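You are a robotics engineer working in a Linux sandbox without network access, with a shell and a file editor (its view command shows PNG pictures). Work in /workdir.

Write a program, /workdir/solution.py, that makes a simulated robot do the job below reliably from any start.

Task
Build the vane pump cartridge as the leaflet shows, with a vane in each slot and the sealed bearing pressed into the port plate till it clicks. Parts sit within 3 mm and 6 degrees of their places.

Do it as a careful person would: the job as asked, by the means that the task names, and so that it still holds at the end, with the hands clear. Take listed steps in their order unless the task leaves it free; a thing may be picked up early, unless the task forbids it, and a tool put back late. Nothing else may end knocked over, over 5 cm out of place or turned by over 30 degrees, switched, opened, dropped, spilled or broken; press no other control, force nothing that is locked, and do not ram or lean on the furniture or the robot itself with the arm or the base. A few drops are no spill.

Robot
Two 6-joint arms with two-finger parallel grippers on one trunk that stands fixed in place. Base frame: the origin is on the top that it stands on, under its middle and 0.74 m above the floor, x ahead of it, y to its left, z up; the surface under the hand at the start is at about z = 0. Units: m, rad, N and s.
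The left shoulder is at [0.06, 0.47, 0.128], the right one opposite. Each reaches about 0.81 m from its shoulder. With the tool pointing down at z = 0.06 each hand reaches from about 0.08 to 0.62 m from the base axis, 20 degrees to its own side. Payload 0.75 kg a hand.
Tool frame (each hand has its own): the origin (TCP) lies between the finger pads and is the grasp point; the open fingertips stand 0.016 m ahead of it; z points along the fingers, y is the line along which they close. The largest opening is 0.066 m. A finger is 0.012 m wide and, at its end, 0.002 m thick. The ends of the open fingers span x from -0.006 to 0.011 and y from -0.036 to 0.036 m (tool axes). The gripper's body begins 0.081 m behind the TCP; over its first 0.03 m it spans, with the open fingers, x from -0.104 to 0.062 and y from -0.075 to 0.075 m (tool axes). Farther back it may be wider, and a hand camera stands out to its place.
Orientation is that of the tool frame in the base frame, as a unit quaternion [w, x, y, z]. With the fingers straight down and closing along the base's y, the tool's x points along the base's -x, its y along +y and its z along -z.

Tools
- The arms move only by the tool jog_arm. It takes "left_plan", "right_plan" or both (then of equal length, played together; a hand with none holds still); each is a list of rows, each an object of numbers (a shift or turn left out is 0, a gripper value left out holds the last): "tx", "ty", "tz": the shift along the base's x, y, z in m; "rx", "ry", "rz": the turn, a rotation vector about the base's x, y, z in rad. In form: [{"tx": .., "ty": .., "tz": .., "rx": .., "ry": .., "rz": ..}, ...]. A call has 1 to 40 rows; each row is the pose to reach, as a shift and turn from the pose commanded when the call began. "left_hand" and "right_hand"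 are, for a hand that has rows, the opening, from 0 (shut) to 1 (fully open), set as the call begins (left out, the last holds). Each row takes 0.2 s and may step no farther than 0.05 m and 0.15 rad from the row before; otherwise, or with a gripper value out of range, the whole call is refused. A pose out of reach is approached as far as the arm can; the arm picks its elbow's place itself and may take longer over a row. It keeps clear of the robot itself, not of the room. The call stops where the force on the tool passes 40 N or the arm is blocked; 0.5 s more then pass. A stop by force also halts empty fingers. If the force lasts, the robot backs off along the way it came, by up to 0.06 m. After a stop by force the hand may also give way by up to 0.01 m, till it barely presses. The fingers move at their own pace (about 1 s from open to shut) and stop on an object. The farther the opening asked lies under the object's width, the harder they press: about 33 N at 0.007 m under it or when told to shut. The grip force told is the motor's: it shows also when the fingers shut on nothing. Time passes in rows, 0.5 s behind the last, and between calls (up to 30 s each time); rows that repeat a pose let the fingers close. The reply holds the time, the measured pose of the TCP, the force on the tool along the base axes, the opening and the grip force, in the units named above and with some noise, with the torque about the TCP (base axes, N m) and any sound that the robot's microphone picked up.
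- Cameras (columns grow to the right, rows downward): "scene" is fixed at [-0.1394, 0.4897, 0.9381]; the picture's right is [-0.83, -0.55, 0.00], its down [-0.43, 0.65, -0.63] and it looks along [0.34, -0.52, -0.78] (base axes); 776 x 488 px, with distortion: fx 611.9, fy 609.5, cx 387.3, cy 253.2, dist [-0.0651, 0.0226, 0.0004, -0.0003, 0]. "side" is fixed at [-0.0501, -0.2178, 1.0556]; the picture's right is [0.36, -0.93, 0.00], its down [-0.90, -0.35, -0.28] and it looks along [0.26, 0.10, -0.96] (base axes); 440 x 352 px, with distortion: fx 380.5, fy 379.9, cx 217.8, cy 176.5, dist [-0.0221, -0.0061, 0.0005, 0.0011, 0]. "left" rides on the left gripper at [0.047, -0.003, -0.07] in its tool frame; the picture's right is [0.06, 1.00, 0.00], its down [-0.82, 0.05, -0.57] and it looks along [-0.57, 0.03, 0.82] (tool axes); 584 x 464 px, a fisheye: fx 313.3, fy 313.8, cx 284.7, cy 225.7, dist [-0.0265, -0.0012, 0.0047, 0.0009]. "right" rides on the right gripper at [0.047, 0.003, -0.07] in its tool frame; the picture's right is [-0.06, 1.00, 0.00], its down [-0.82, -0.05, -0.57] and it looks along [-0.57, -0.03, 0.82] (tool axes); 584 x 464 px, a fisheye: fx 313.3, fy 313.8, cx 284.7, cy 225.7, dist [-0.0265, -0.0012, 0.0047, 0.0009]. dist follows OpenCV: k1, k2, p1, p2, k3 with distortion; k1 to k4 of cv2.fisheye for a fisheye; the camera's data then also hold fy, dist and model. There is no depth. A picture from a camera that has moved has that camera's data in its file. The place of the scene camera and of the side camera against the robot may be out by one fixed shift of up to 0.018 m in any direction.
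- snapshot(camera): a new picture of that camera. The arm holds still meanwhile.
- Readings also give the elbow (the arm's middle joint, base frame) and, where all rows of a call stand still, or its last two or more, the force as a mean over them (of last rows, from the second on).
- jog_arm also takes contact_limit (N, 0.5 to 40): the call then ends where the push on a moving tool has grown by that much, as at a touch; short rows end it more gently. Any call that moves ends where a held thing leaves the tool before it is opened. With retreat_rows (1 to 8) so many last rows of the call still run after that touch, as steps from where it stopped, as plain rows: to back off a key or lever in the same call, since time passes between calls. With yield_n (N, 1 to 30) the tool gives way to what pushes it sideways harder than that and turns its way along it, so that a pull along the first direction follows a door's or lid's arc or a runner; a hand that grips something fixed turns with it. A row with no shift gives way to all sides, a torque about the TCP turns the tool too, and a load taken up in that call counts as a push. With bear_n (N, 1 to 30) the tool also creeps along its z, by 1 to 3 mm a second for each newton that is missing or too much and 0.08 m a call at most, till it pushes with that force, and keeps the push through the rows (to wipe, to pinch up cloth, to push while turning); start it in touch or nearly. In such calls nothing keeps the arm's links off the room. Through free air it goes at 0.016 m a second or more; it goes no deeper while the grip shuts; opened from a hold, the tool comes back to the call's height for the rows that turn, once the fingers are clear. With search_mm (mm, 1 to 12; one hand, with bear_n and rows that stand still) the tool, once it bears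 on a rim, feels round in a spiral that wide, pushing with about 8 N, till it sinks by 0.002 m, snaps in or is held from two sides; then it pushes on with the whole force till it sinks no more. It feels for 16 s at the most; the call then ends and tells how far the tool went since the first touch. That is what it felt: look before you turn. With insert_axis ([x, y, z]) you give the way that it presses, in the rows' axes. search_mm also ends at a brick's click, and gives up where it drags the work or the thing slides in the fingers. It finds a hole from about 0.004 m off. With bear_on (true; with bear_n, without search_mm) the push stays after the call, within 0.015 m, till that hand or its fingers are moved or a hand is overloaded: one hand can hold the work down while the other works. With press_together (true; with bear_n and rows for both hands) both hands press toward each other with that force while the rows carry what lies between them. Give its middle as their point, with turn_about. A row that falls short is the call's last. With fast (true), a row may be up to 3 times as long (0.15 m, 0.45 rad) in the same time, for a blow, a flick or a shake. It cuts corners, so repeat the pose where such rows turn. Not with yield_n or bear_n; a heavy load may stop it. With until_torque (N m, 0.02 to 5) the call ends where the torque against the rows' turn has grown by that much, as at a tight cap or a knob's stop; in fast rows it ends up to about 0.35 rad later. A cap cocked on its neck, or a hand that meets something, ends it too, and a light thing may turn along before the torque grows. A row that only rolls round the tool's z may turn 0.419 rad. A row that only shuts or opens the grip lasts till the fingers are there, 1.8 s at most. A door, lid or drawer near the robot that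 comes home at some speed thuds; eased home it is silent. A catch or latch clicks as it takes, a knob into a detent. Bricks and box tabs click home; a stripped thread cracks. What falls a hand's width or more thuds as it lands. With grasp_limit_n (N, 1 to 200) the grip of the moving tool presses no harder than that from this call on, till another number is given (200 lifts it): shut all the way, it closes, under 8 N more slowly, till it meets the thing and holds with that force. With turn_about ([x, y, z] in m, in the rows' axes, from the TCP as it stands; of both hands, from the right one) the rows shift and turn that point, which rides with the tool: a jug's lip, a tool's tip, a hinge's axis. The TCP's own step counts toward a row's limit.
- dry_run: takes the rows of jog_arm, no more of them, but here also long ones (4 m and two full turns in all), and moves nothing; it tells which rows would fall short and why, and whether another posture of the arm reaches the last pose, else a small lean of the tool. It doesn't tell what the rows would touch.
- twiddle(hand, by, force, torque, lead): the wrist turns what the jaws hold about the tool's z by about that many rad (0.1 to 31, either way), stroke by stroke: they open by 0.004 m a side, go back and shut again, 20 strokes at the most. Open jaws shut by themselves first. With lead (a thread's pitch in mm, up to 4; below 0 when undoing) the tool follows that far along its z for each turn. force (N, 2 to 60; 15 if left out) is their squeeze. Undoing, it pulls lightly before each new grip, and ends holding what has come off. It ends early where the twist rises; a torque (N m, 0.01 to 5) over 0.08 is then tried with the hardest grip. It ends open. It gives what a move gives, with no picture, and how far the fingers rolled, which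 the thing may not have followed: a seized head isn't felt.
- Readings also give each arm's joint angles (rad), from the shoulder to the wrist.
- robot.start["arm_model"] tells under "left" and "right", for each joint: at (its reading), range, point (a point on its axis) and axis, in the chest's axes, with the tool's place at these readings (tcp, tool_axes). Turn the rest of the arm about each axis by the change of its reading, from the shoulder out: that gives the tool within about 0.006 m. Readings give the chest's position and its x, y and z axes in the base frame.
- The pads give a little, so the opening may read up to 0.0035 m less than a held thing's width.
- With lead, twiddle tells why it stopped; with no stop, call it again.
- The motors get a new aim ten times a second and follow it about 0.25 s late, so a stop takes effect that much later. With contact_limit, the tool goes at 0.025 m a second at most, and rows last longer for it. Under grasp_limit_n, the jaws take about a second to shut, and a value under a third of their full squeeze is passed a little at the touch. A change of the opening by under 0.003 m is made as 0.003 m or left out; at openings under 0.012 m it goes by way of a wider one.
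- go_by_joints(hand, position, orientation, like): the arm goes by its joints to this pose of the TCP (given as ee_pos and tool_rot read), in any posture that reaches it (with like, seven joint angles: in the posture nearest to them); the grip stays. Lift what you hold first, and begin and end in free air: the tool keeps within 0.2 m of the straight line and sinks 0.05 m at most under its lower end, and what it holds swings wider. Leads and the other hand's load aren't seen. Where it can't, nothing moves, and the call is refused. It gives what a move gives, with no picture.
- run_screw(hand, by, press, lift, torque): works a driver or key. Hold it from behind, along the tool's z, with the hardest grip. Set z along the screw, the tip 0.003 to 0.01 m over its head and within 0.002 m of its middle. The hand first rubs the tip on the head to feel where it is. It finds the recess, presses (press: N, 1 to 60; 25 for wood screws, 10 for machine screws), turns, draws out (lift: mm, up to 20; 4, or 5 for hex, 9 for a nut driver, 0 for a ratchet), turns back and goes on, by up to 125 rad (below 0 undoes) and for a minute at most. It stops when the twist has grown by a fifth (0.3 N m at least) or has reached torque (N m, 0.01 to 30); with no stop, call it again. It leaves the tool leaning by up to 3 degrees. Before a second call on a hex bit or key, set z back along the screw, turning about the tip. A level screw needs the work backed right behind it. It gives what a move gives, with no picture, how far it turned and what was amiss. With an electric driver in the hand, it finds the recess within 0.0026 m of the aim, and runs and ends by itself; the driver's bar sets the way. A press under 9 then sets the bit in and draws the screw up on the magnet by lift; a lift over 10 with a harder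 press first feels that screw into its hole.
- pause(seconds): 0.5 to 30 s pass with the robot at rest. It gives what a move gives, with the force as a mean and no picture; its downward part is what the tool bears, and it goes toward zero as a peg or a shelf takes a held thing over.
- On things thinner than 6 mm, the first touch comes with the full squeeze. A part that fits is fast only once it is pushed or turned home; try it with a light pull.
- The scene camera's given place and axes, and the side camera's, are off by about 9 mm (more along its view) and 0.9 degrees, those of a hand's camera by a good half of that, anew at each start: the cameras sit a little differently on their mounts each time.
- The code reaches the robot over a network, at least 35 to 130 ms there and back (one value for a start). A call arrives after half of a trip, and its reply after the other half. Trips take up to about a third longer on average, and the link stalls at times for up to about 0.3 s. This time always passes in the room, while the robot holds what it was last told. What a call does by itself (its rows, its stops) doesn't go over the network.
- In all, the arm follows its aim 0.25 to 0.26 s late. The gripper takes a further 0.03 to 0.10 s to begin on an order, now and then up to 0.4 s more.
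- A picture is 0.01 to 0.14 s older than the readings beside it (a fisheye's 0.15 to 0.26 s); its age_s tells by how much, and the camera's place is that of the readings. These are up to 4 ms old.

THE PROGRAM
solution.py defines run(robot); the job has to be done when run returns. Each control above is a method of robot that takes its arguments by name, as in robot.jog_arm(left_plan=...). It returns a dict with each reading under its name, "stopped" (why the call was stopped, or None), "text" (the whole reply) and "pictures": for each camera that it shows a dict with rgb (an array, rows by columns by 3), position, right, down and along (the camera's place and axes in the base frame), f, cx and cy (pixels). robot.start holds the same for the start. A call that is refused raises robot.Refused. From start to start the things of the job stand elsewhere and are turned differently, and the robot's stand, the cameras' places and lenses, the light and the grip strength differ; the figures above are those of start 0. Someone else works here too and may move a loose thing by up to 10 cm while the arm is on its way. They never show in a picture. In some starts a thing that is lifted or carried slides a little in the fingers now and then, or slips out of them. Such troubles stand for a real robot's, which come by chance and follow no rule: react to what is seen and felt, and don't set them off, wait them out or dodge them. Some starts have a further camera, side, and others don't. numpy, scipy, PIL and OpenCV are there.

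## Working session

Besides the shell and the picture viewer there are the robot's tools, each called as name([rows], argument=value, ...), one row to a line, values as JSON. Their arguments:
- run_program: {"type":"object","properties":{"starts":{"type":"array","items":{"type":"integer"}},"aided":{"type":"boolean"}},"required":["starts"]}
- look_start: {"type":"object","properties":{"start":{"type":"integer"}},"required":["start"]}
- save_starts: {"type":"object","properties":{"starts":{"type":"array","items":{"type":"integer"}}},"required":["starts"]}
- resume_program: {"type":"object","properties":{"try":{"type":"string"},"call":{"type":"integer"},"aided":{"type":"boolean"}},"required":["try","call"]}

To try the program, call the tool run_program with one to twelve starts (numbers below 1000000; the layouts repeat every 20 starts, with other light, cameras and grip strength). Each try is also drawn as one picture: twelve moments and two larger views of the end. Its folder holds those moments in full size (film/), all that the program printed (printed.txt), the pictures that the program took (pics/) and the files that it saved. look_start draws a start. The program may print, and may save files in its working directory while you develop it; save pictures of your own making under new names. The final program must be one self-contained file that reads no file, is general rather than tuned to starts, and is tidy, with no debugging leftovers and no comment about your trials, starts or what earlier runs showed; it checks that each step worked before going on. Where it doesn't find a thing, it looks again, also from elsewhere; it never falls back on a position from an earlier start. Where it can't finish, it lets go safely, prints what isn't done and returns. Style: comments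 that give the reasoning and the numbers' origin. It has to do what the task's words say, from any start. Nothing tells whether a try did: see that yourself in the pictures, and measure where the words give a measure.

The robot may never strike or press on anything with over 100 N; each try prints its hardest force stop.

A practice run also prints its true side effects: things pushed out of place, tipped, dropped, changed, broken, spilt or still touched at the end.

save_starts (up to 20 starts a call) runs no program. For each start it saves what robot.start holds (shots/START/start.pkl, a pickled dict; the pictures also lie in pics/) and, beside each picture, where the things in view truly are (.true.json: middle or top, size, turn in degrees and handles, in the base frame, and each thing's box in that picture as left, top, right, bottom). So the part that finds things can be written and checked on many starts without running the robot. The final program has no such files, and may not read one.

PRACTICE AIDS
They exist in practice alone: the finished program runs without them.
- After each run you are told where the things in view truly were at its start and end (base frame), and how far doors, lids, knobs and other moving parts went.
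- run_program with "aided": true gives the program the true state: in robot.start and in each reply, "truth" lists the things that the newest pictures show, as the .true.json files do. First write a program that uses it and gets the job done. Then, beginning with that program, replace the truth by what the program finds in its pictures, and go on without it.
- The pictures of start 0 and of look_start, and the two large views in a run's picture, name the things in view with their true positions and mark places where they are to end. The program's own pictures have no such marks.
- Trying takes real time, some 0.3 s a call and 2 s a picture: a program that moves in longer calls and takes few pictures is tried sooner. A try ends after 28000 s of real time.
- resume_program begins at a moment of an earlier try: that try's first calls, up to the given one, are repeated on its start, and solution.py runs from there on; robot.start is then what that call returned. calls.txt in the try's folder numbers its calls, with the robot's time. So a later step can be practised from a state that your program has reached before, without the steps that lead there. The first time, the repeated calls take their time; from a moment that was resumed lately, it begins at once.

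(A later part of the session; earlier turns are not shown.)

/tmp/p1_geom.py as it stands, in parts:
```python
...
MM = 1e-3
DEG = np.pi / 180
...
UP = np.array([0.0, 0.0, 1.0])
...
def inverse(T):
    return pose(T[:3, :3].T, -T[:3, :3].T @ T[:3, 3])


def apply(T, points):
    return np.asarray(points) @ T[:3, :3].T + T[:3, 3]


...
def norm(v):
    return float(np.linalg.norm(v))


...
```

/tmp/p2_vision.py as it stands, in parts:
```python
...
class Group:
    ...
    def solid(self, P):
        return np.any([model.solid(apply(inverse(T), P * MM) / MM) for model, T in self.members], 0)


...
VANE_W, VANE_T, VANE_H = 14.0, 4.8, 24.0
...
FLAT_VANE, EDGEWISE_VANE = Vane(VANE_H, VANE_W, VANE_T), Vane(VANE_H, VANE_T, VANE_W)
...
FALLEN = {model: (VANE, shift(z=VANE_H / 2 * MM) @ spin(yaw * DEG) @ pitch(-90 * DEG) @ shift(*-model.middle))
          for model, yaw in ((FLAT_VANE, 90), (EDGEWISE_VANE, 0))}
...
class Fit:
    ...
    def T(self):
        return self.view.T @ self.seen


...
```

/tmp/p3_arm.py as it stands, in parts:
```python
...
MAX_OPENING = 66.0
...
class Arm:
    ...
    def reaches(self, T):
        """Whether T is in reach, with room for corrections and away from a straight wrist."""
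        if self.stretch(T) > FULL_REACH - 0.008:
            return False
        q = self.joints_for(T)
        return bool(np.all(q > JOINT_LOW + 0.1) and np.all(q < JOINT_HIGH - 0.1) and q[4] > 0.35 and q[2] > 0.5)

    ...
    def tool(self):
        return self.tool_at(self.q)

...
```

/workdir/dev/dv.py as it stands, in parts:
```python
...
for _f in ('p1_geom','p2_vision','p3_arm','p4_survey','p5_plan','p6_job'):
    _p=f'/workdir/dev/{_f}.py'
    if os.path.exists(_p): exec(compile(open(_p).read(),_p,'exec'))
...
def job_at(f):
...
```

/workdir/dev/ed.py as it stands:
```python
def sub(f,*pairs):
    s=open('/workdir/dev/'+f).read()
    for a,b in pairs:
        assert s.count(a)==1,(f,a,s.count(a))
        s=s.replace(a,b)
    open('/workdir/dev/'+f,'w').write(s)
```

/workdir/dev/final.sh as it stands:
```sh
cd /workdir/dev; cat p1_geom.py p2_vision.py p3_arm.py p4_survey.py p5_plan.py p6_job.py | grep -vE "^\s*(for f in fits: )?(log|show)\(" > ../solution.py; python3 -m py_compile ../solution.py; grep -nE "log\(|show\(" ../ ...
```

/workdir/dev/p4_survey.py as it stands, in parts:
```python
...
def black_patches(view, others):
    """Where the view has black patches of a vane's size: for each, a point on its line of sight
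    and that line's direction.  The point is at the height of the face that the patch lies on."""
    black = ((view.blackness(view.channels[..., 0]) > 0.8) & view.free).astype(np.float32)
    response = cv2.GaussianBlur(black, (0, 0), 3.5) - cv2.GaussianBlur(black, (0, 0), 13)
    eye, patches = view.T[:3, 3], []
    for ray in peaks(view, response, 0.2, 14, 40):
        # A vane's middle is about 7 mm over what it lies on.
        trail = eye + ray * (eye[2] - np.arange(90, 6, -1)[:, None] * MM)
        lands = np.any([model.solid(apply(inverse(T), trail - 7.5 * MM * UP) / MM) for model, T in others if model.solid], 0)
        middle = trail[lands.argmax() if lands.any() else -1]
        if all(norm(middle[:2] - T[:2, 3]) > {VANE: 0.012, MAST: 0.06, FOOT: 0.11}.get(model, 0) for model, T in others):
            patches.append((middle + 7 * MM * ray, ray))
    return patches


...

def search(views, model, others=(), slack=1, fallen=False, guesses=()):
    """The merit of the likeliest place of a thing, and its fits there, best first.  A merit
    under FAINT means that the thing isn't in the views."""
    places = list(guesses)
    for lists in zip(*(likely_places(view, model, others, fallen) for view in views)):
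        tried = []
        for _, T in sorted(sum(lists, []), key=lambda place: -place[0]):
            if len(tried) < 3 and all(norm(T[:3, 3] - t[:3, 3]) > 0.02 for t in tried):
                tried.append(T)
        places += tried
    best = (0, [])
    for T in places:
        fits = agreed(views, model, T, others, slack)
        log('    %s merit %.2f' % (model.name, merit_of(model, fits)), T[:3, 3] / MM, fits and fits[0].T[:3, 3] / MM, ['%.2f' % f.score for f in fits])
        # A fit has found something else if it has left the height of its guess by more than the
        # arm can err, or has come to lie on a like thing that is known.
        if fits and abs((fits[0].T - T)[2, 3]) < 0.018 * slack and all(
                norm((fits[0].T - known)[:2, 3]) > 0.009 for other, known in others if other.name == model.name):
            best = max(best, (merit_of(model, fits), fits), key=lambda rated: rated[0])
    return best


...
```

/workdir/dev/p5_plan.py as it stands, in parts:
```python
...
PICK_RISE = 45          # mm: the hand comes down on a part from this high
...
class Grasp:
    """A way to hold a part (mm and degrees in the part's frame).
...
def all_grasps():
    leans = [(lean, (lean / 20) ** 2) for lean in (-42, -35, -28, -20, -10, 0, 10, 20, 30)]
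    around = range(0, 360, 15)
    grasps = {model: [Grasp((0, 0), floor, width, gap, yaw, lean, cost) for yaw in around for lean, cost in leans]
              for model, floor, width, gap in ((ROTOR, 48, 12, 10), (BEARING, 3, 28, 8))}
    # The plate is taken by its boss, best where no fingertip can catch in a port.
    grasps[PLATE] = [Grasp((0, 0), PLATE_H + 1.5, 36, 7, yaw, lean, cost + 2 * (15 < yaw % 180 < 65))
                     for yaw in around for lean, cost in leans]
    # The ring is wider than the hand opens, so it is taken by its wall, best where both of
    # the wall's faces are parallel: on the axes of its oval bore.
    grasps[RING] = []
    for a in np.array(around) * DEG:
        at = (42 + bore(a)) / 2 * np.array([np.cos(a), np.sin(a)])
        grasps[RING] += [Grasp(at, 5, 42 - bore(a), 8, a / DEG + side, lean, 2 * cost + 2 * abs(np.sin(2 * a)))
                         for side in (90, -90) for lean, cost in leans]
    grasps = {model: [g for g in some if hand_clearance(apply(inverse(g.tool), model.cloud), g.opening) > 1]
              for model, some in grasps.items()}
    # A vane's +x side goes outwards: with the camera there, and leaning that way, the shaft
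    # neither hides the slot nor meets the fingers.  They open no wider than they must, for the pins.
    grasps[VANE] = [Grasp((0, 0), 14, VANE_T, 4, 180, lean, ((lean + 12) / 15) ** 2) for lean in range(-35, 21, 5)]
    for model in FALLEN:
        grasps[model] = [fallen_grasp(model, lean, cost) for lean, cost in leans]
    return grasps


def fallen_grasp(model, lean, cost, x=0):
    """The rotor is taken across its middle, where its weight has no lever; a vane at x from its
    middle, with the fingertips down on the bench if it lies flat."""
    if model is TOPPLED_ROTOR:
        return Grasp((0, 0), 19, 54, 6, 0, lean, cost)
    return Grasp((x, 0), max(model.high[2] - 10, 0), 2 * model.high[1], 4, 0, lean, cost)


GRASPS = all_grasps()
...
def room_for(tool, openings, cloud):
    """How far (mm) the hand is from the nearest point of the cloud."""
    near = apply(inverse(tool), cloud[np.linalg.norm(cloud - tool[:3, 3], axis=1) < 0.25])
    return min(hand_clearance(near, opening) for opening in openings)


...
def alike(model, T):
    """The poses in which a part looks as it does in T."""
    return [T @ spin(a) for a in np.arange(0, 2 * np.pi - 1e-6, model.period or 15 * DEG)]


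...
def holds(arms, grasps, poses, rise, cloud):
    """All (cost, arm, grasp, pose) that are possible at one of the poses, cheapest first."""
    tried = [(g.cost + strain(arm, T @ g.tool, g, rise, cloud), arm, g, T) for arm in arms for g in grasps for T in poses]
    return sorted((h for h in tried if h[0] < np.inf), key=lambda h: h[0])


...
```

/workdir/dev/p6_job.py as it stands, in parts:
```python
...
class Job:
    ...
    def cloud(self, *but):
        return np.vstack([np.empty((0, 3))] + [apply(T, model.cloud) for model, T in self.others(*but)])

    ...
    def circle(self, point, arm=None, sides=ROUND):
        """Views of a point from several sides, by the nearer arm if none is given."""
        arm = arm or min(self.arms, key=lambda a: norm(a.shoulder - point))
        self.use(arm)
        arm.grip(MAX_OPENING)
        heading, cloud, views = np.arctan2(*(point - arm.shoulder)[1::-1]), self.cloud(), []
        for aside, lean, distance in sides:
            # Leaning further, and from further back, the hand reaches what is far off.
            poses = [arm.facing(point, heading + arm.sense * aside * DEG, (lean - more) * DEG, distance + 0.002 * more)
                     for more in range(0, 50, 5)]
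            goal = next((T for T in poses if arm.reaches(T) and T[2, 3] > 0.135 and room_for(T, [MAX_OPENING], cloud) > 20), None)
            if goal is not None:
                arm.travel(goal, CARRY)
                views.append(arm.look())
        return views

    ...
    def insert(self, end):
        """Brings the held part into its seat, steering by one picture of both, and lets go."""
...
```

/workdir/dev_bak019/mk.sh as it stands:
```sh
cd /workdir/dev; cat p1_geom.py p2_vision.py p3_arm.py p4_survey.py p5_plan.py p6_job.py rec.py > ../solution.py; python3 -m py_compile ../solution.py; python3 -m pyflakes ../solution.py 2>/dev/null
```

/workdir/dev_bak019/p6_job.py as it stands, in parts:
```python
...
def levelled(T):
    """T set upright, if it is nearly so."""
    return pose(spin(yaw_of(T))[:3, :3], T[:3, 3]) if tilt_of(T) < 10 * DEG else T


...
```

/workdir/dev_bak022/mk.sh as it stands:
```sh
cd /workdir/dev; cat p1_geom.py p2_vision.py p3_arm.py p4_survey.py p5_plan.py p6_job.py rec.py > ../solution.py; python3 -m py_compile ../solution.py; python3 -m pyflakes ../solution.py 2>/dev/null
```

```bash
cd /workdir/dev; cat > /tmp/e.py <<'E'
import sys,re; sys.path.insert(0,'/workdir/dev')
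from ed import sub
sub('p4_survey.py',('FOOT: 0.11}','FOOT: 0.16}'),
('''        # A fit has found something else if it has left the height of its guess by more than the
        # arm can err, or has come to lie on a like thing that is known.
        if fits and abs((fits[0].T - T)[2, 3]) < 0.018 * slack and all(
                norm((fits[0].T - known)[:2, 3]) > 0.009 for other, known in others if other.name == model.name):
''','''        # A fit has found something else if it has left the height of its guess by more than the arm can err.
        if fits and abs((fits[0].T - T)[2, 3]) < 0.018 * slack and not is_taken(model, fits[0].T, others):
'''),
('''def search(views,''','''def is_taken(model, T, others):
    """Whether a thing at T would lie where a like one is known to, or well inside another."""
    inner = apply(T, model.middle) + 4 * MM * UP
    return any(norm((T - known)[:2, 3]) < 0.009 if other.name == model.name
               else other.solid and other.solid(apply(inverse(known), inner) / MM) for other, known in others)


def search(views,'''))
sub('p5_plan.py',('''        grasps[model] = [fallen_grasp(model, lean, cost) for lean, cost in leans]
''','''        grasps[model] = [fallen_grasp(model, lean, cost) for lean, cost in leans]
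    # By its ends, for a vane that lies alongside something.
    for model in (FLAT_VANE, EDGEWISE_VANE):
        grasps[model] += [Grasp((0, 0), max(model.high[2] - 10, 0), VANE_H, 4, 90, lean, cost + 3) for lean, cost in leans]
'''))
sub('p6_job.py',('''            goal = next((T for T in poses if arm.reaches(T) and T[2, 3] > 0.135 and room_for(T, [MAX_OPENING], cloud) > 20), None)
''','''            goal = next((T for T in poses if arm.reaches(T) and T[2, 3] > 0.135 and norm(T[:2, 3] - arm.shoulder[:2]) > 0.15
                         and room_for(T, [MAX_OPENING], cloud) > 20), None)
'''))
E
python3 /tmp/e.py; ls ../runs/042_start41/state_4*; cat > t60.py <<'E'
from dv import *
f=sorted(glob.glob('/workdir/runs/042_start41/state_*.pkl'),key=lambda f:int(f.split('_')[-1][:-4]))[-1]; print(f)
job=job_at(f)
thing=next(t for t in job.things if t.model in FALLEN); model=thing.model; cloud=job.cloud(thing)
for h in holds(job.arms, GRASPS[model], alike(model, levelled(thing.T))[:2], PICK_RISE, cloud)[:4]: print(h[0],h[1].side,h[2].width,np.arcsin(h[2].tool[2,0])/DEG)
E
python3 t60.py
```

```text
../runs/042_start41/state_422.pkl
../runs/042_start41/state_425.pkl
../runs/042_start41/state_43.pkl
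/workdir/runs/042_start41/state_425.pkl
4.9884807491483265 left 24.0 -10.0
5.647949149543031 left 24.0 -20.0
6.577771110512508 left 24.0 -28.0
6.6783309503210475 left 24.0 29.999999999999996
```

```bash
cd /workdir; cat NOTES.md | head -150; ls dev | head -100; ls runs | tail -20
```

```text
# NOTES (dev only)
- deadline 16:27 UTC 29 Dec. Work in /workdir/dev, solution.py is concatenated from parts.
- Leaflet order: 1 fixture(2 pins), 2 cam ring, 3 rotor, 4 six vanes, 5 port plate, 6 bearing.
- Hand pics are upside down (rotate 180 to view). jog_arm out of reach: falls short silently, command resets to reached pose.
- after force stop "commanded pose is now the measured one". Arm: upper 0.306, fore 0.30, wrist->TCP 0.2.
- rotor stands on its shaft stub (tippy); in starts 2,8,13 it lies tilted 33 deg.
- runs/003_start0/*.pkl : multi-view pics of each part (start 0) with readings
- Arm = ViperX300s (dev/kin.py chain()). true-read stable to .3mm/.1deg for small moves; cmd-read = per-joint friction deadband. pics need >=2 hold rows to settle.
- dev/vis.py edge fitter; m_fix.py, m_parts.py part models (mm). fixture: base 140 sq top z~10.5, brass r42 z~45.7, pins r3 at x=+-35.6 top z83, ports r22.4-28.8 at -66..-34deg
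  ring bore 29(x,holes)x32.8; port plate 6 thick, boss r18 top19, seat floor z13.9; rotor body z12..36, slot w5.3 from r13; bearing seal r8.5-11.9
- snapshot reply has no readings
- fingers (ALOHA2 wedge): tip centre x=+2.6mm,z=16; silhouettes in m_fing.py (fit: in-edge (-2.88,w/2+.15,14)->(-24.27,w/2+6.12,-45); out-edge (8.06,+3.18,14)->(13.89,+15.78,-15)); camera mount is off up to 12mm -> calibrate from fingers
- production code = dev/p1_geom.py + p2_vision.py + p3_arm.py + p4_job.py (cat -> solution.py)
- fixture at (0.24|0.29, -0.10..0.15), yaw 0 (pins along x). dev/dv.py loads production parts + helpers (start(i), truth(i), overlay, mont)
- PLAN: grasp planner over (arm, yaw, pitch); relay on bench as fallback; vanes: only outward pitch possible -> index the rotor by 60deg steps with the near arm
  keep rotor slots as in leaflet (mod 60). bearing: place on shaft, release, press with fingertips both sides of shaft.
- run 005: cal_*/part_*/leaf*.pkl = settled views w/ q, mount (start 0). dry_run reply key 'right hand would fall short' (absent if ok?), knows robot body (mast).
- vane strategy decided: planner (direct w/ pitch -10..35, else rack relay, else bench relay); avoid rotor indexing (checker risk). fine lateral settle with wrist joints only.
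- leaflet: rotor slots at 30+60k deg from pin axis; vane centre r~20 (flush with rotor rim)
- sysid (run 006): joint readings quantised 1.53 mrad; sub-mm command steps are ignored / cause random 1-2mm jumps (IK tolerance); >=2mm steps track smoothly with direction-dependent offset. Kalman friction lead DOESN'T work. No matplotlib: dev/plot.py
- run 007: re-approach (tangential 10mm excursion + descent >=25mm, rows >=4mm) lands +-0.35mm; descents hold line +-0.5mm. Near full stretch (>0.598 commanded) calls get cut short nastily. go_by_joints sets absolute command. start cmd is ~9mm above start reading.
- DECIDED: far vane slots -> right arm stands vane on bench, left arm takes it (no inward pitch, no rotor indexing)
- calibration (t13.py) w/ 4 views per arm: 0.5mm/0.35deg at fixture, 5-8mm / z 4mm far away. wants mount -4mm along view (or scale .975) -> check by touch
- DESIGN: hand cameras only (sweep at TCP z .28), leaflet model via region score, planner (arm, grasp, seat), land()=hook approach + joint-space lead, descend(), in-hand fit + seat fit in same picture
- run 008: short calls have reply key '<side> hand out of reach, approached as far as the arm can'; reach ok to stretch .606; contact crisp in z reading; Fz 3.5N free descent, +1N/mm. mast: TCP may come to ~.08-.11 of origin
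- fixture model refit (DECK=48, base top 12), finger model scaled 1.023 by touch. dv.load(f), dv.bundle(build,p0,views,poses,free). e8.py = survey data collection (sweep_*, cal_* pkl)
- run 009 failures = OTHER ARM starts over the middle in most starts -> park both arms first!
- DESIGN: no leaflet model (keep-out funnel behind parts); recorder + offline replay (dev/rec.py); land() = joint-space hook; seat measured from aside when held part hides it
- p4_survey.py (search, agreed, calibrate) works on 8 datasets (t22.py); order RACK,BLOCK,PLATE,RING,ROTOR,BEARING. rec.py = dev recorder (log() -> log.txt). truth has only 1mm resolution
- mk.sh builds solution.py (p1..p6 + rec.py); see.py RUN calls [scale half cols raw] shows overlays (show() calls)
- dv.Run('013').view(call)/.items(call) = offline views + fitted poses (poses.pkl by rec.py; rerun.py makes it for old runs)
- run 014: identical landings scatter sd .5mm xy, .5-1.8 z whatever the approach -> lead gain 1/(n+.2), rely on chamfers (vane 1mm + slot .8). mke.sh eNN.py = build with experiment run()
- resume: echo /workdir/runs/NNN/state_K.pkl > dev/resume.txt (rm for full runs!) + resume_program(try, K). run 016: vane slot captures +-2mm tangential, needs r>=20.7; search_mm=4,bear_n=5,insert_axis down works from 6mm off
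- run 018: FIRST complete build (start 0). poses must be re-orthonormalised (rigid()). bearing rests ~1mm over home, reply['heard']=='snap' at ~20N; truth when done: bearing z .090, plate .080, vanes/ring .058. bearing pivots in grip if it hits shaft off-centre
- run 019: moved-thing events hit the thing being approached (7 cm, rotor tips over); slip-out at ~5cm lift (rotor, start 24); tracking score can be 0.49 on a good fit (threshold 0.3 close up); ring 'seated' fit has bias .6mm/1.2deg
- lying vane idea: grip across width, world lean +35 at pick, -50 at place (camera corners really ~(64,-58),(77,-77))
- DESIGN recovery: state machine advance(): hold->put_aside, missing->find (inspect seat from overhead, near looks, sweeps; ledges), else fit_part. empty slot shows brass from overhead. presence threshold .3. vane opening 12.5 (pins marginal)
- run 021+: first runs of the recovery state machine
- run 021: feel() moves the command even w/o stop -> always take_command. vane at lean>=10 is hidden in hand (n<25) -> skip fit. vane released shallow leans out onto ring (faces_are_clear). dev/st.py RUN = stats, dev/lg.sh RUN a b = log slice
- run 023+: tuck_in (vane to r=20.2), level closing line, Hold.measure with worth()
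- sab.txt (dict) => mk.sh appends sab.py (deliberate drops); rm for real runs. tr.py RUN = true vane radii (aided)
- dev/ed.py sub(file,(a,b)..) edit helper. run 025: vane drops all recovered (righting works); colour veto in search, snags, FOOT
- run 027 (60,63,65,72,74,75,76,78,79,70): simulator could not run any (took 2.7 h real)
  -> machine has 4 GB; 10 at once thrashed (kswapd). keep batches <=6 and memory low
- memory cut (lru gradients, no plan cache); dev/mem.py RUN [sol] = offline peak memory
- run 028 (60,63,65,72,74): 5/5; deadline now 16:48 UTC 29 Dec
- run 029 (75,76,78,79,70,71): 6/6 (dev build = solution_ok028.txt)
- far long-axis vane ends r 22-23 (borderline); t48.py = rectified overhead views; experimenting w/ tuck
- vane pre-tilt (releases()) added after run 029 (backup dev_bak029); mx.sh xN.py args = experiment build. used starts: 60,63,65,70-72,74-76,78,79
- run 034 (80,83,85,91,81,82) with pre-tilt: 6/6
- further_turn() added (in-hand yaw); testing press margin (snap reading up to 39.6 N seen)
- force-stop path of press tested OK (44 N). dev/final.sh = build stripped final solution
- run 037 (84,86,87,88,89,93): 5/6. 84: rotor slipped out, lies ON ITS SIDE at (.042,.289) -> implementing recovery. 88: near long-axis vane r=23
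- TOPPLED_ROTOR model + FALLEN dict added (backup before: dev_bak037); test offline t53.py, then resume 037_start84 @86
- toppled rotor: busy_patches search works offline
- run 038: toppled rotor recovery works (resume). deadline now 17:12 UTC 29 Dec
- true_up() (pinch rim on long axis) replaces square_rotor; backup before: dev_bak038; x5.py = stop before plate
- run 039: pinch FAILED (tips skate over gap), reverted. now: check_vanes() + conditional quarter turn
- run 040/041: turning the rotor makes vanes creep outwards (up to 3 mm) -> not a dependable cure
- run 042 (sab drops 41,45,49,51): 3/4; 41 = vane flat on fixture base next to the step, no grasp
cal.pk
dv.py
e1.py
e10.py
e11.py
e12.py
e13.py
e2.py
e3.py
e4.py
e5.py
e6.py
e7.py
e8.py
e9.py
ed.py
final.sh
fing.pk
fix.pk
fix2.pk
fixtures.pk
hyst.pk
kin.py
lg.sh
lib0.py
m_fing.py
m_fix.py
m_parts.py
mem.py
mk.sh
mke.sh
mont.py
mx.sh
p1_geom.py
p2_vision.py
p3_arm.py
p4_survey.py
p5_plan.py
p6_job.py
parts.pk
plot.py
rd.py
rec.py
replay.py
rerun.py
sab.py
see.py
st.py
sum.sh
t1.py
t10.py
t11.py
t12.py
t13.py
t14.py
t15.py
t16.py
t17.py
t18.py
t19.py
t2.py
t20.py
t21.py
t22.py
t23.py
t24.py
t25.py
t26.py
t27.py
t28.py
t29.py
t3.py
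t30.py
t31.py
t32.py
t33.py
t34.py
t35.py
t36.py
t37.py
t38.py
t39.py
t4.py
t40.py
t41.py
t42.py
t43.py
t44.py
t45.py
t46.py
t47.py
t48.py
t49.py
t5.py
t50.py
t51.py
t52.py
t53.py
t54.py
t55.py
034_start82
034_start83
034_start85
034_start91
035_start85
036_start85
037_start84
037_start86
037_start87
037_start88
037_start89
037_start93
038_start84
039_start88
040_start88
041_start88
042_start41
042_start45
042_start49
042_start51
```

```bash
cd /workdir/dev; ls sab.txt resume.txt 2>&1; cat mk.sh; echo ----; cat final.sh; echo ----; cat sum.sh; sh mk.sh; wc -l ../solution.py p?_*.py; grep -c sab ../solution.py
```

```text
ls: cannot access 'sab.txt': No such file or directory
ls: cannot access 'resume.txt': No such file or directory
cd /workdir/dev; cat p1_geom.py p2_vision.py p3_arm.py p4_survey.py p5_plan.py p6_job.py rec.py > ../solution.py; [ -f sab.txt ] && cat sab.py >> ../solution.py && echo "WITH DROPS"; [ -f resume.txt ] && echo "RESUMING"; python3 -m py_compile ../solution.py; python3 -m pyflakes ../solution.py 2>/dev/null
----
cd /workdir/dev; cat p1_geom.py p2_vision.py p3_arm.py p4_survey.py p5_plan.py p6_job.py | grep -vE "^\s*(for f in fits: )?(log|show)\(" > ../solution.py; python3 -m py_compile ../solution.py; grep -nE "log\(|show\(" ../solution.py | grep -v np.log; wc ../solution.py
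----
for d in ../runs/$1*; do echo "$d relays $(grep -c '=== relay' $d/log.txt) snap $(grep ' press ' $d/log.txt | tail -n 1 | sed 's/.*, //')"; grep -E "felt|sticks|seated False|SETBACK|wide|square|found|  turn" $d/log.txt | cut -c1-110; done
  2152 ../solution.py
   103 p1_geom.py
   519 p2_vision.py
   364 p3_arm.py
   227 p4_survey.py
   167 p5_plan.py
   690 p6_job.py
  4222 total
0
```

```bash
cd /workdir/dev; cat p6_job.py
```

```text
# --------------------------------------------------------------------------------------
# The job
# --------------------------------------------------------------------------------------

ORDER = [RING, ROTOR] + [VANE] * 6 + [PLATE, BEARING]          # as on the leaflet
CARRY = 0.125           # things travel this high: the finished cartridge is 104 mm tall
DETOUR = 3              # the cost (see strain) of setting a part down and taking it afresh
PATIENCE = 20           # steps that one part may take; with nothing amiss it takes two or three
# Where the right hand looks over the bench from: x, y, and its yaw and lean in degrees.
STATIONS = [(0.28, -0.44, 90, 0), (0.28, -0.27, 90, 0), (0.2, -0.16, 15, -20), (0.28, -0.1, 90, 0)]
# The places that it looks at more closely for what those looks have missed.
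NOOKS = [(0.42, -0.08), (0.16, -0.1), (0.48, -0.32), (0.24, -0.36), (0.03, -0.24)]
# How it looks at a place: degrees aside of the arm's heading, lean, distance.
ROUND = [(0, 0, 0.25), (50, 0, 0.25), (-50, 0, 0.25)]
ROUND_FIXTURE = [(45, -4, 0.22), (0, 6, 0.2), (-45, -4, 0.22), (0, -29, 0.25)]


class Seat:
    """Where a part goes (mm).

    height: of its underside over the bench when it is home.  From there: entry, where it
    meets its fit; caught, from where it slides home by itself; release, where it is let go;
    rest, where it then stays; clear, from where on it may swing.  push: how far the command
    goes on past the release, to seat it.  slack: how far it may be off when it enters (mm and
    degrees), well within the chamfers.
    """

    def __init__(self, height, entry, caught, release, rest, clear, push, slack):
        self.height, self.entry, self.caught, self.release, self.rest = height, entry, caught, release, rest
        self.clear, self.push, self.slack = clear, push, np.array(slack)


SEATS = {
    RING: Seat(DECK, PIN_TOP - DECK, 20, 0, 0, 68, 3, (0.7, 0.7, 3, 1.2, 1.2, 0.9)),
    ROTOR: Seat(DECK - STUB, RING_H, 7, 0, 0, 57, 3, (0.8, 0.8, 3, 1.2, 1.2, 2)),
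    VANE: Seat(DECK, RING_H, 18, 13, 0, 67, 0, (0.9, 0.7, 2.5, 1.2, 2, 1.5)),
    PLATE: Seat(DECK + RING_H, SHAFT_TOP - ROTOR_FACE, 7, 0, 0, 67, 3, (0.7, 0.7, 3, 1.2, 1.2, 0.9)),
    BEARING: Seat(DECK + RING_H + SEAT_FLOOR, SHAFT_TOP - ROTOR_FACE - SEAT_FLOOR, 9, 4, 1, 53, 0, (0.6, 0.6, 3, 1.2, 1.2, 99)),
}


def carry_along(things, T):
    """Moves a group of things so that the first one is at T."""
    change = T @ inverse(things[0].T)
    for thing in things:
        thing.T = rigid(change @ thing.T)


class Hold:
    """A part in the fingers.  T is its pose in the tool's frame, as last measured; gripped is
    the one that the next measurement starts from."""

    def __init__(self, arm, grasp, thing):
        self.arm, self.grasp, self.thing = arm, grasp, thing
        self.T = self.gripped = shift(y=-self.off_centre(thing.T)) @ inverse(arm.tool) @ thing.T

    def off_centre(self, place):
        """How far a part at that place is from midway between the fingers, where they bring it."""
        return (inverse(self.arm.tool) @ place @ self.grasp.tool)[1, 3]

    @property
    def place(self):
        return self.arm.tool @ self.T

    def tool_for(self, place):
        return place @ inverse(self.T)

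    def check(self):
        if self.arm.opening < self.grasp.width - 3.5:          # the pads give by up to that much
            raise Setback(f"the {self.thing.model.name} has slipped out")

    def measure(self, view):
        """Finds the part in the fingers: it may have slid down there, swung about the pads or
        turned about its axis."""
        self.check()
        model, tool = self.thing.model, self.arm.tool
        expected = tool @ self.gripped
        if len(visible_edges(view, model, expected)[0]) < 25:       # the fingers hide it
            return

        def worth(f):
            """A move has to fit better than none, and can't be one through a finger."""
            return f.score * (abs(self.off_centre(f.T)) < 0.003) - 8 * norm((f.T - expected)[:3, 3])

        spread = (0.7, 0.8, 2.5, 1.5, 2.5, 1.5)
        found = max((fit_best(view, model, [shift(z=-slid * MM) @ expected], spread, reach)
                     for slid, reach in ((0, 5), (0, 24), (5, 10), (10, 10))), key=worth)
        if worth(found) < 0.55:
            swung = [tool @ PADS @ pitch(a * DEG) @ inverse(PADS) @ self.gripped for a in range(-30, 31, 6)]
            wide = fit_best(view, model, swung, (1.5, 1.5, 4, 4, 4, 4), 24)
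            log('  wide %.2f %.2f' % (found.score, wide.score))
            found = wide if worth(wide) > worth(found) + 0.1 else found
        turn = further_turn(view, model, found.T) if model.disc and model.period else 0
        if abs(turn) > 1.5 * DEG:
            log('  turn %.0f' % (turn / DEG))
            found = fit(view, model, found.T @ spin(turn), spread, reach=3)
        log('  held', model.name, 'score %.2f n %d' % (found.score, found.count), untwist(inverse(self.place) @ found.T) / UNITS, 'w %.1f y %.1f' % (view.opening, self.off_centre(found.T) / MM))
        show(view, model, found.T)
        if found.score < 0.3:
            raise Setback(f"the {model.name} has turned in the fingers")
        if found.score > 0.5:
            self.T = rigid(inverse(tool) @ found.T)
            if norm(untwist(inverse(self.gripped) @ self.T) / UNITS) > 5:
                self.gripped = self.T


class Job:
    def __init__(self, robot):
        self.arms = [Arm(robot, side) for side in ("right", "left")]
        self.busy = None                # the arm that is out over the bench
        self.hold = None                # what it holds
        self.things = []                # all whose place is known
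        self.stack = []                 # of these, the fixture and what is seated on it
        self.racked = []                # and the rack with the vanes still in it
        self.missing = []               # groups of things that have to be found again
        self.vanes_checked = False

    def thing(self, model):
        return next(t for t in self.things if t.model is model)

    def others(self, *but):
        return [(t.model, t.T) for t in self.things if t not in but]

    def cloud(self, *but):
        return np.vstack([np.empty((0, 3))] + [apply(T, model.cloud) for model, T in self.others(*but)])

    def spots(self, thing):
        return free_spots(thing.model, [t for t in self.things if t is not thing], self.stack[0].T[:3, 3])

    def lose(self, things):
        self.things = [t for t in self.things if t not in things]
        self.missing.append(things)

    # ---- the arms take turns

    def park(self, arm):
        arm.travel(shift(0.3, arm.shoulder[1], 0.27) @ DOWN, 0.2)

    def use(self, arm):
        if self.busy not in (None, arm):
            self.park(self.busy)
        self.busy = arm

    # ---- looking round

    def sweep(self, arm):
        self.use(arm)
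        arm.grip(MAX_OPENING)
        views = []
        for x, y, yaw, lean in STATIONS:
            arm.travel(shift(x, y * arm.sense, 0.28) @ spin(yaw * arm.sense * DEG) @ pitch(lean * DEG) @ DOWN, 0.2)
            views.append(arm.look())
        return views

    def circle(self, point, arm=None, sides=ROUND):
        """Views of a point from several sides, by the nearer arm if none is given."""
        arm = arm or min(self.arms, key=lambda a: norm(a.shoulder - point))
        self.use(arm)
        arm.grip(MAX_OPENING)
        heading, cloud, views = np.arctan2(*(point - arm.shoulder)[1::-1]), self.cloud(), []
        for aside, lean, distance in sides:
            # Leaning further, and from further back, the hand reaches what is far off.
            poses = [arm.facing(point, heading + arm.sense * aside * DEG, (lean - more) * DEG, distance + 0.002 * more)
                     for more in range(0, 50, 5)]
            goal = next((T for T in poses if arm.reaches(T) and T[2, 3] > 0.135 and norm(T[:2, 3] - arm.shoulder[:2]) > 0.15
                         and room_for(T, [MAX_OPENING], cloud) > 20), None)
            if goal is not None:
                arm.travel(goal, CARRY)
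                views.append(arm.look())
        return views

    def looks(self, arms):
        """Set after set of views of the bench, for as long as they are asked for."""
        for arm in arms:
            yield self.sweep(arm)
        for arm, (x, y) in product(arms, NOOKS):
            yield self.circle(np.array([x, y * arm.sense, 0]), arm)

    def survey(self):
        """Calibrates the arms on the fixture and finds all things."""
        self.things = [Thing(MAST, np.eye(4))] + [Thing(FOOT, shift(*arm.shoulder[:2])) for arm in self.arms]
        self.missing = []
        # The arms may start close together over the middle, so both draw back first.
        for arm in self.arms:
            arm.take_command()
            self.park(arm)
            if not any(arm.find_mount() for _ in range(3)):
                raise Setback(f"the {arm.side} camera does not show its fingers")
            log('mount', arm.mount[:3, 3] / MM)
        views, sightings = [], {FIXTURE: []}
        for arm in self.arms:
            for own in self.looks([arm]):
                views += own
                merit, fits = search(own, FIXTURE, slack=3)
                if merit > SURE:
                    break
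            else:
                raise Unfinished("the fixture is nowhere to be seen")
            # These views are from the postures in which the arm will work.
            close = self.circle(np.r_[fits[0].T[:2, 3], DECK * MM], arm, ROUND_FIXTURE)
            fits += [fit_roughly(view, FIXTURE, [fits[0].T], (), 3) for view in close]
            fits = [f for f in fits if f.score > 0.6]
            if len(fits) < 3:
                raise Setback(f"the {arm.side} camera has not seen the fixture well enough")
            sightings[FIXTURE] += fits

        def recalibrate():
            places = calibrate(self.arms, sightings)
            for view in {*views, *(f.view for fits in sightings.values() for f in fits)}:
                view.T = view.arm.tool_at(view.q) @ view.arm.mount
            return places

        fixture = Thing(FIXTURE, recalibrate()[FIXTURE])
        self.things += [fixture, Thing(LEAFLET, find_leaflet(views))]
        # The ring's outline also fits the plate, so the plate is taken out of the search first.
        best, unseen = {}, []
        for model in (RACK, BLOCK, PLATE, RING, ROTOR, BEARING):
            merit, fits = search(views, model, self.others())
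            if merit > SURE:
                best[model] = fits[0]
                self.things.append(Thing(model, fits[0].T))
                if model not in (ROTOR, BEARING) and fits[0].score > 0.6:
                    sightings[model] = [f for f in fits if f.score > 0.6]
            elif model is not BLOCK:            # which is only in the way
                unseen.append(Thing(model, fits[0].T if merit > FAINT else shift(0.3)))
        places = {**{model: levelled(f.T) for model, f in best.items()}, **recalibrate()}
        for thing in self.things:
            thing.T = places.get(thing.model, thing.T)
            log(thing.model.name, untwist(thing.T) / UNITS)
        self.things += unseen
        rack = self.thing(RACK)
        self.racked = [rack] + sorted((Thing(VANE, T) for T in rack_places(rack.T)), key=lambda t: t.T[1, 3])
        self.things += self.racked[1:]
        for thing in unseen:
            self.lose(self.racked if thing is rack else [thing])
        self.stack = [fixture]

    def find(self, group):
        """Looks for a thing where it was last, and then all over the bench."""
        thing = group[0]
        if self.inspect(thing):
            return
        kinds = [model for model in (RACK, *SEATS, *FALLEN) if model.name == thing.model.name]
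        last = thing.T
        guesses = {thing.model: [last, shift(z=-last[2, 3]) @ last]}
        if VANE in kinds:
            guesses[VANE] = guesses.get(VANE, []) + [T for T in rack_places(self.racked[0].T)
                                                     if all(norm(T[:3, 3] - t.T[:3, 3]) > 0.01 for t in self.racked[1:])]

        def likeliest(views):
            return max(((*search(views, model, self.others(), fallen=thing.handled, guesses=guesses.get(model, ())), model)
                        for model in kinds), key=lambda found: found[0])

        for views in chain([self.circle(last[:3, 3] * [1, 1, 0])], self.looks(sorted(self.arms, key=lambda a: a is not self.busy))):
            merit, fits, model = likeliest(views)
            if FAINT < merit < 2 * SURE:
                merit, fits, model = likeliest(self.circle(fits[0].T[:3, 3]) + [fits[0].view])
            if merit > SURE:
                break
        else:
            raise Unfinished(f"the {thing.model.name} is nowhere to be seen")
        log('=== found', model.name, model.high, 'merit %.2f' % merit, untwist(fits[0].T) / UNITS)
        for f in fits: show(f.view, model, f.T, self.others())
        thing.model = model
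        carry_along(group, min(alike(model, levelled(fits[0].T)), key=lambda T: norm(rotvec(inverse(last) @ T))))
        self.missing.remove(group)
        self.things += group

    # ---- measuring close up

    def sight(self, view, things, spread, reach, hidden_by=(), least=0.3):
        """Measures where a thing, or a group of them, stands now; False if it isn't there.

        A thing in its place scores 0.35 in the poorest light, the bare bench under 0.1.
        """
        first = things[0]
        model = Group(things) if len(things) > 1 else first.model
        others = [(other, T) for other, T in self.others(*things) if norm(T[:2, 3] - first.T[:2, 3]) < 0.2] + list(hidden_by)
        found = fit_best(view, model, [levelled(first.T)], spread, reach, others)
        log('  sight', first.model.name, len(things), 'score %.2f n %d' % (found.score, found.count), untwist(inverse(first.T) @ found.T) / UNITS, 'tilt %.1f' % (tilt_of(found.T) / DEG))
        show(view, model, found.T, others)
        if found.score < least or found.count < 20:
            return False
        carry_along(things, found.T)
        return True

    def sight_rotor(self, view, hidden_by=(), widest=6):
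        """Measures how the seated rotor stands now, which may have turned by widest degrees."""
        turning = self.stack[2:]
        T, others = levelled(turning[0].T), self.others(turning[0]) + list(hidden_by)
        fits = [fit(view, ROTOR, T @ spin(a * DEG), (0.4, 0.4, 0.2, 0.1, 0.1, 2), others, reach=4)
                for a in sorted(range(-widest, widest + 1, 6), key=abs)]
        # A wider turn has to show on a good part of the rotor.
        found = max(fits, key=lambda f: f.score - (0.05 + 15 / (f.count + 1)) * (f is not fits[0]))
        log('  rotor', ['%.2f' % f.score for f in fits], 'n %d' % found.count, untwist(inverse(turning[0].T) @ found.T) / UNITS)
        show(view, ROTOR, found.T, others)
        if found.score > 0.45 and found.count >= 20:
< truncated lines 300-372 >
...eight by, so the fingertips feel for the bench.
        short = 4 if thing.model is FLAT_VANE else 0
        for k in range(7):
            above = short if k else 22
            arm.land(shift(z=above * MM) @ levelled(thing.T) @ grasp.tool, PICK_RISE - above if k < 2 else 30)
            sight((2, 2, 2, 1, 1, 2), 10)
            off = untwist(inverse(shift(z=above * MM) @ levelled(thing.T) @ grasp.tool) @ arm.tool) / UNITS
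            log(' pick off', off)
            if k and np.all(abs(off) < (1 + 0.1 * k) * np.array([1.2, 0.8, 1.6, 2, 2, 2])):
                break
        if short:
            arm.sink(3 * short, give=2)
            thing.T = shift(z=(arm.tool[2, 3] - (thing.T @ grasp.tool)[2, 3])) @ thing.T
        arm.grip(0, rows=7)
        thing.handled = True
        log(' closed', arm.opening, arm.reply[arm.side + '_grip_force'], arm.reply[arm.side + '_force'])
        if thing in self.racked:
            self.racked.remove(thing)
        if abs(arm.opening - grasp.width) > 3.5:
            arm.grip(grasp.opening)
            self.lose([thing])
            raise Setback(f"the fingers have missed the {thing.model.name}")
        self.things.remove(thing)
        self.hold = Hold(arm, grasp, thing)
        arm.glide(24, hold=0)
        arm.move(arm.raised(arm.target, 0.03), step=0.015)
        log(' lifted', arm.opening, arm.reply[arm.side + '_force'])
        self.hold.measure(arm.look())

    def let_go(self):
        hold, thing = self.hold, self.hold.thing
        thing.T = hold.place
        if thing.model in FALLEN and tilt_of(thing.T) > 60 * DEG:
            thing.model, upright = FALLEN[thing.model]
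            thing.T = thing.T @ inverse(upright)
        hold.arm.grip(hold.grasp.opening)
        self.hold = None
        self.things.append(thing)

    def set_down(self, place, measure=True):
        hold, arm = self.hold, self.hold.arm
        arm.travel(hold.tool_for(shift(z=PICK_RISE * MM) @ place), CARRY + 0.02)
        if measure:
            hold.measure(arm.look())
        arm.land(hold.tool_for(shift(z=12 * MM) @ place), 30)
        arm.sink(24, give=3)
        hold.check()
        self.let_go()
        arm.glide(32, hold=0)

    def put_aside(self):
        """After a setback: stands the part that was in the fingers on the bench, to be taken afresh."""
        hold, thing = self.hold, self.hold.thing
        try:
            hold.check()
            cloud = self.cloud()
            place = next((T for _, spot in self.spots(thing) for T in turned(spot @ spin(yaw_of(hold.place)), 2 * np.pi, 30)
                          if strain(hold.arm, hold.tool_for(T), hold.grasp, PICK_RISE, cloud) < 6), None)
            if place is None:
                raise Unfinished(f"there is no room for the {thing.model.name}")
            self.set_down(place, measure=False)
        except Setback:
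            if hold.arm.opening > 1.5:
                raise
            self.let_go()
        self.lose([thing])

    # ---- fitting

    def insert(self, end):
        """Brings the held part into its seat, steering by one picture of both, and lets go."""
        hold, arm, model = self.hold, self.hold.arm, self.hold.thing.model
        seat = SEATS[model]
        base = self.thing(ROTOR) if model is VANE else self.stack[0]
        home = inverse(base.T) @ shift(z=-seat.release * MM) @ end

        def over(height):
            return hold.tool_for(base.T @ shift(z=height * MM) @ home)

        def offset(height=0):
            return untwist(inverse(base.T @ shift(z=height * MM) @ home) @ hold.place) / UNITS

        def measure(close):
            view = arm.look()
            # Close over its slot a vane is black on black.
            if close and model is VANE:
                hold.check()
            else:
                hold.measure(view)
            cover = [(model, hold.place)]
            self.sight(view, self.stack, (1, 1, 1, 0.3, 0.3, 0.4) if close else (3, 3, 3, 0.7, 0.7, 1.5), 6 if close else 14, cover, least=0.4)
            if model is VANE:
                self.sight_rotor(view, cover)

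        for attempt in range(4):
            first = over(max(seat.clear, CARRY / MM - seat.height))
            if model in (RING, PLATE):
                # These hide much of the fixture, so the first look is from 70 mm aside.
                side = first[:3, 1] * np.sign(first[:3, 1] @ (arm.shoulder - first[:3, 3]))
                first = shift(*0.07 * side) @ first
            arm.travel(first, CARRY + apply(arm.tool, TIP)[2] - hold.place[2, 3])
            measure(close=False)
            for k in range(7):
                height = seat.entry + (4 if k else 13)
                arm.land(over(height), seat.clear - height)
                measure(close=True)
                off = offset(height)
                log(' seat off', off)
                if k and np.all(abs(off) < (1 + 0.08 * k) * seat.slack):
                    break
            if np.any(abs(off) > 3 * seat.slack):
                raise Setback(f"the {model.name} can't be lined up with its seat")
            arm.sink(offset()[2] - seat.release + seat.push)
            log(' at', offset())
            for _ in range(2):
                if offset()[2] > seat.release + 5:
                    arm.feel()
                    log(' felt', offset())
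            hold.check()
            if offset()[2] < seat.caught:
                if model is VANE:
                    self.tuck_in()
                self.let_go()
                self.lose([hold.thing])
                return arm.glide(32, hold=0)
            arm.rise(seat.entry + 8 - offset()[2])
        raise Setback(f"the {model.name} does not go in")

    def tuck_in(self):
        """Slides the held vane in against the end of its slot, where the leaflet shows it."""
        arm = self.hold.arm
        out = (self.hold.place - self.thing(ROTOR).T)[:2, 3]
        inwards = shift(*out * ((VANE_R - 2) * MM / norm(out) - 1))         # the last 2 mm are the push
        arm.follow(arm.straight(arm.target, inwards @ arm.target))

    def releases(self, model):
        """The poses to which a part of that kind is brought down, one for each empty seat."""
        poses = [shift(z=SEATS[model].release * MM) @ T for T in self.homes(model)]
        if model is not VANE:
            return poses
        # A vane goes in further out, clear of the slot's end and of the ring's wall 30 to 33 mm
        # out.  It leans outwards: falling on its outer corner, it is thrown inwards, not outwards.
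        rooms = [bore(yaw_of(inverse(self.stack[0].T) @ T)) - 30 for T in poses]
        return [T @ shift((1.7 + 0.3 * room) * MM) @ pitch((2 + room) * DEG) for T, room in zip(poses, rooms)]

    def take_further(self, thing):
        """Takes a part to its seat or, if no one grasp will do, to a better place on the bench.
        Tells whether there was a way."""
        model, cloud = thing.model, self.cloud(thing)
        if model in FALLEN:
            standing = [T @ FALLEN[model][1] for _, spot in self.spots(thing)[:40:4] for T in turned(spot, 2 * np.pi, 30)]
            endings = holds(self.arms, RIGHTING[model], standing, PICK_RISE, cloud)
        else:
            endings = holds(self.arms, GRASPS[model], self.releases(model), SEATS[model].clear - SEATS[model].release, cloud)
        way = direct = direct_way(model, levelled(thing.T), endings, cloud)
        if not direct or direct.cost > 2 * DETOUR:
            beginnings = holds(self.arms, GRASPS[model], alike(model, levelled(thing.T))[:2], PICK_RISE, cloud)
            relay = way_to_the_bench(model, beginnings, endings, self.spots(thing), cloud)
            log('  costs', direct and direct.cost, relay and relay.cost)
            if relay and (not direct or relay.cost + DETOUR < direct.cost):
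                way = relay
        if way:
            log('===', 'direct' if way is direct else 'relay', model.name, model.high, way.arm.side, 'lean %.0f cost %.1f' % (np.arcsin(way.grasp.tool[2, 0]) / DEG, way.cost), way.end[:2, 3])
            self.pick(thing, way)
            way.arm.intent = way.end @ way.grasp.tool
            if way is direct and model in SEATS:
                self.insert(way.end)
            else:
                self.set_down(way.end)
                if thing.model is not model:        # it was stood up, and may not have stayed so
                    self.lose([thing])
        return bool(way)

    def reach_for(self, thing, grasps, above):
        """Brings the open fingers to that height (mm) over a grasp of a seated part."""
        ways = holds(self.arms, grasps, [thing.T], 35, self.cloud(thing))
        if not ways:
            raise Unfinished(f"no hand reaches the {thing.model.name}")
        _, arm, grasp, _ = ways[0]
        self.use(arm)
        arm.intent = thing.T @ grasp.tool
        arm.grip(grasp.opening)
        arm.travel(shift(z=0.035) @ arm.intent, CARRY)
        for k in range(7):
            self.sight(arm.look(), self.stack, (2, 2, 2, 0.5, 0.5, 1), 10, least=0.4)
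            off = untwist(inverse(shift(z=above * MM) @ thing.T @ grasp.tool) @ arm.tool) / UNITS
            log(' reach off', off)
            if k > 1 and np.all(abs(off[:2]) < (1 + 0.1 * k) * np.array([1.0, 0.7])):
                break
            height = above if k else 13
            arm.land(shift(z=height * MM) @ thing.T @ grasp.tool, 35 - height)
        return arm, grasp

    @property
    def rotor_turn(self):
        """How far the rotor has turned from where the leaflet shows it."""
        return wrap(yaw_of(inverse(self.homes(ROTOR)[0]) @ self.thing(ROTOR).T), ROTOR.period)

    def turn_rotor(self, slots=0):
        """Turns the rotor by its shaft: on by that many slots, and to where the leaflet shows it."""
        log('=== square %.1f' % (self.rotor_turn / DEG), slots)
        rotor = self.thing(ROTOR)
        arm, grasp = self.reach_for(rotor, [g for g in GRASPS[ROTOR] if g.cost == 0], 0)
        arm.grip(0, rows=7)
        if abs(arm.opening - grasp.width) > 3.5:
            arm.grip(grasp.opening)
            raise Setback("the fingers have missed the shaft")
        # On is the way in which the last joint has room.  The rotor trails the hand by 2 degrees.
        angle = slots * ROTOR.period * arm.sense * np.sign(arm.q[5]) - self.rotor_turn
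        axis, tool = levelled(rotor.T), arm.target
        path = [axis @ spin(a) @ inverse(axis) @ tool for a in np.linspace(0, angle + np.sign(angle) * 2 * DEG, 3 + 10 * slots)]
        carry_along(self.stack[2:], axis @ spin(angle))
        self.lose([self.stack.pop()])               # so that it is all looked at again
        try:
            arm.follow([arm.joints_for(T) for T in path], hold=2)
            log(' turned', arm.opening, untwist(inverse(arm.target) @ arm.tool) / UNITS, arm.reply[arm.side + '_force'])
        finally:
            arm.grip(grasp.opening)
        arm.glide(32, hold=0)

    def check_vanes(self):
        """A vane may slip outwards as it drops home, and on the long axis of the bore it has room
        to go over 3 mm.  Turned past the short axis, it is pushed back by the ring's wall."""
        for vane in self.stack[3:]:
            if bore(yaw_of(inverse(self.stack[0].T) @ vane.T)) > 31:
                view = self.look_down(vane.T @ shift(9 * MM))
                self.sight_rotor(view)
                if sticks_out(view, vane.T):
                    return self.turn_rotor(slots=2)
        self.vanes_checked = True

    def press_bearing(self):
        """Pushes the bearing down with the fingertips, harder and harder till it clicks."""
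        bearing = self.thing(BEARING)
        arm, grasp = self.reach_for(bearing, PRESSES, 4)
        # Each step adds about 4 N; the robot's own stop at 40 N ends the pressing at the latest.
        for _ in range(14):
            arm.glide(-4)
            log(' press', untwist(inverse(bearing.T @ grasp.tool) @ arm.tool) / UNITS, arm.reply[arm.side + '_force'])
            if self.clicked:
                return arm.rise(35)
        raise Setback("the bearing has not clicked")

    # ---- step by step

    @property
    def due(self):
        """The kind of part that goes on next; None when all are on."""
        return (ORDER + [None])[len(self.stack) - 1]

    @property
    def clicked(self):
        return self.due is None and any(sound in arm.heard for arm in self.arms for sound in ("snap", "click"))

    def step(self):
        """Does the next thing that the state of the job calls for."""
        if not self.stack:
            self.survey()
        elif self.hold:
            self.put_aside()
        elif self.missing:
            self.find(self.missing[0])
        elif self.due is PLATE and not self.vanes_checked:
            self.check_vanes()
        elif self.due is PLATE and abs(self.rotor_turn) > 2.5 * DEG:
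            self.turn_rotor()
        elif self.due:
            for arm in self.arms:
                arm.heard = ""
            loose = [t for t in self.things if t.model.name == self.due.name and t not in self.stack]
            if not any(self.take_further(t) for t in sorted(loose, key=lambda t: t in self.racked)):
                raise Unfinished(f"no hand can bring the {self.due.name} to its seat")
        else:
            self.press_bearing()

    def back_off(self):
        """Takes the hand, and what it holds, straight up from where a step has failed."""
        if self.busy:
            self.busy.snags.append(self.busy.intent)
            lowest = min(apply(self.busy.tool, TIP)[2], self.hold.place[2, 3] if self.hold else 1)
            self.busy.rise(np.clip((CARRY - lowest) / MM, 8, 60))

    def build(self):
        steps, failed = Counter(), False
        while not (self.stack and self.clicked):
            steps[len(self.stack)] += 1
            if steps[len(self.stack)] > PATIENCE:
                raise Unfinished("too many setbacks")
            try:
                if failed:
                    self.back_off()
                failed = False
                self.step()
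            except Setback as setback:
                print("Setback:", setback)
                log('=== SETBACK', setback)
                failed = True

    def stand_clear(self):
        """Stands what is still held on the bench, and parks the arm."""
        for _ in range(3):
            try:
                self.back_off()
                if self.hold:
                    self.put_aside()
                return self.use(None)
            except (Setback, Unfinished) as trouble:
                print("While standing clear:", trouble)


def run(robot):
    job = Job(robot)
    try:
        job.build()
        print("Done: all parts are seen in their seats, and the bearing has clicked home.")
    except Unfinished as reason:
        unfitted = Counter(model.name for model in ORDER[max(len(job.stack) - 1, 0):])
        print(f"Not done, as {reason}.  Not fitted: {dict(unfitted)}.  The bearing is not pressed home.")
    job.stand_clear()
```

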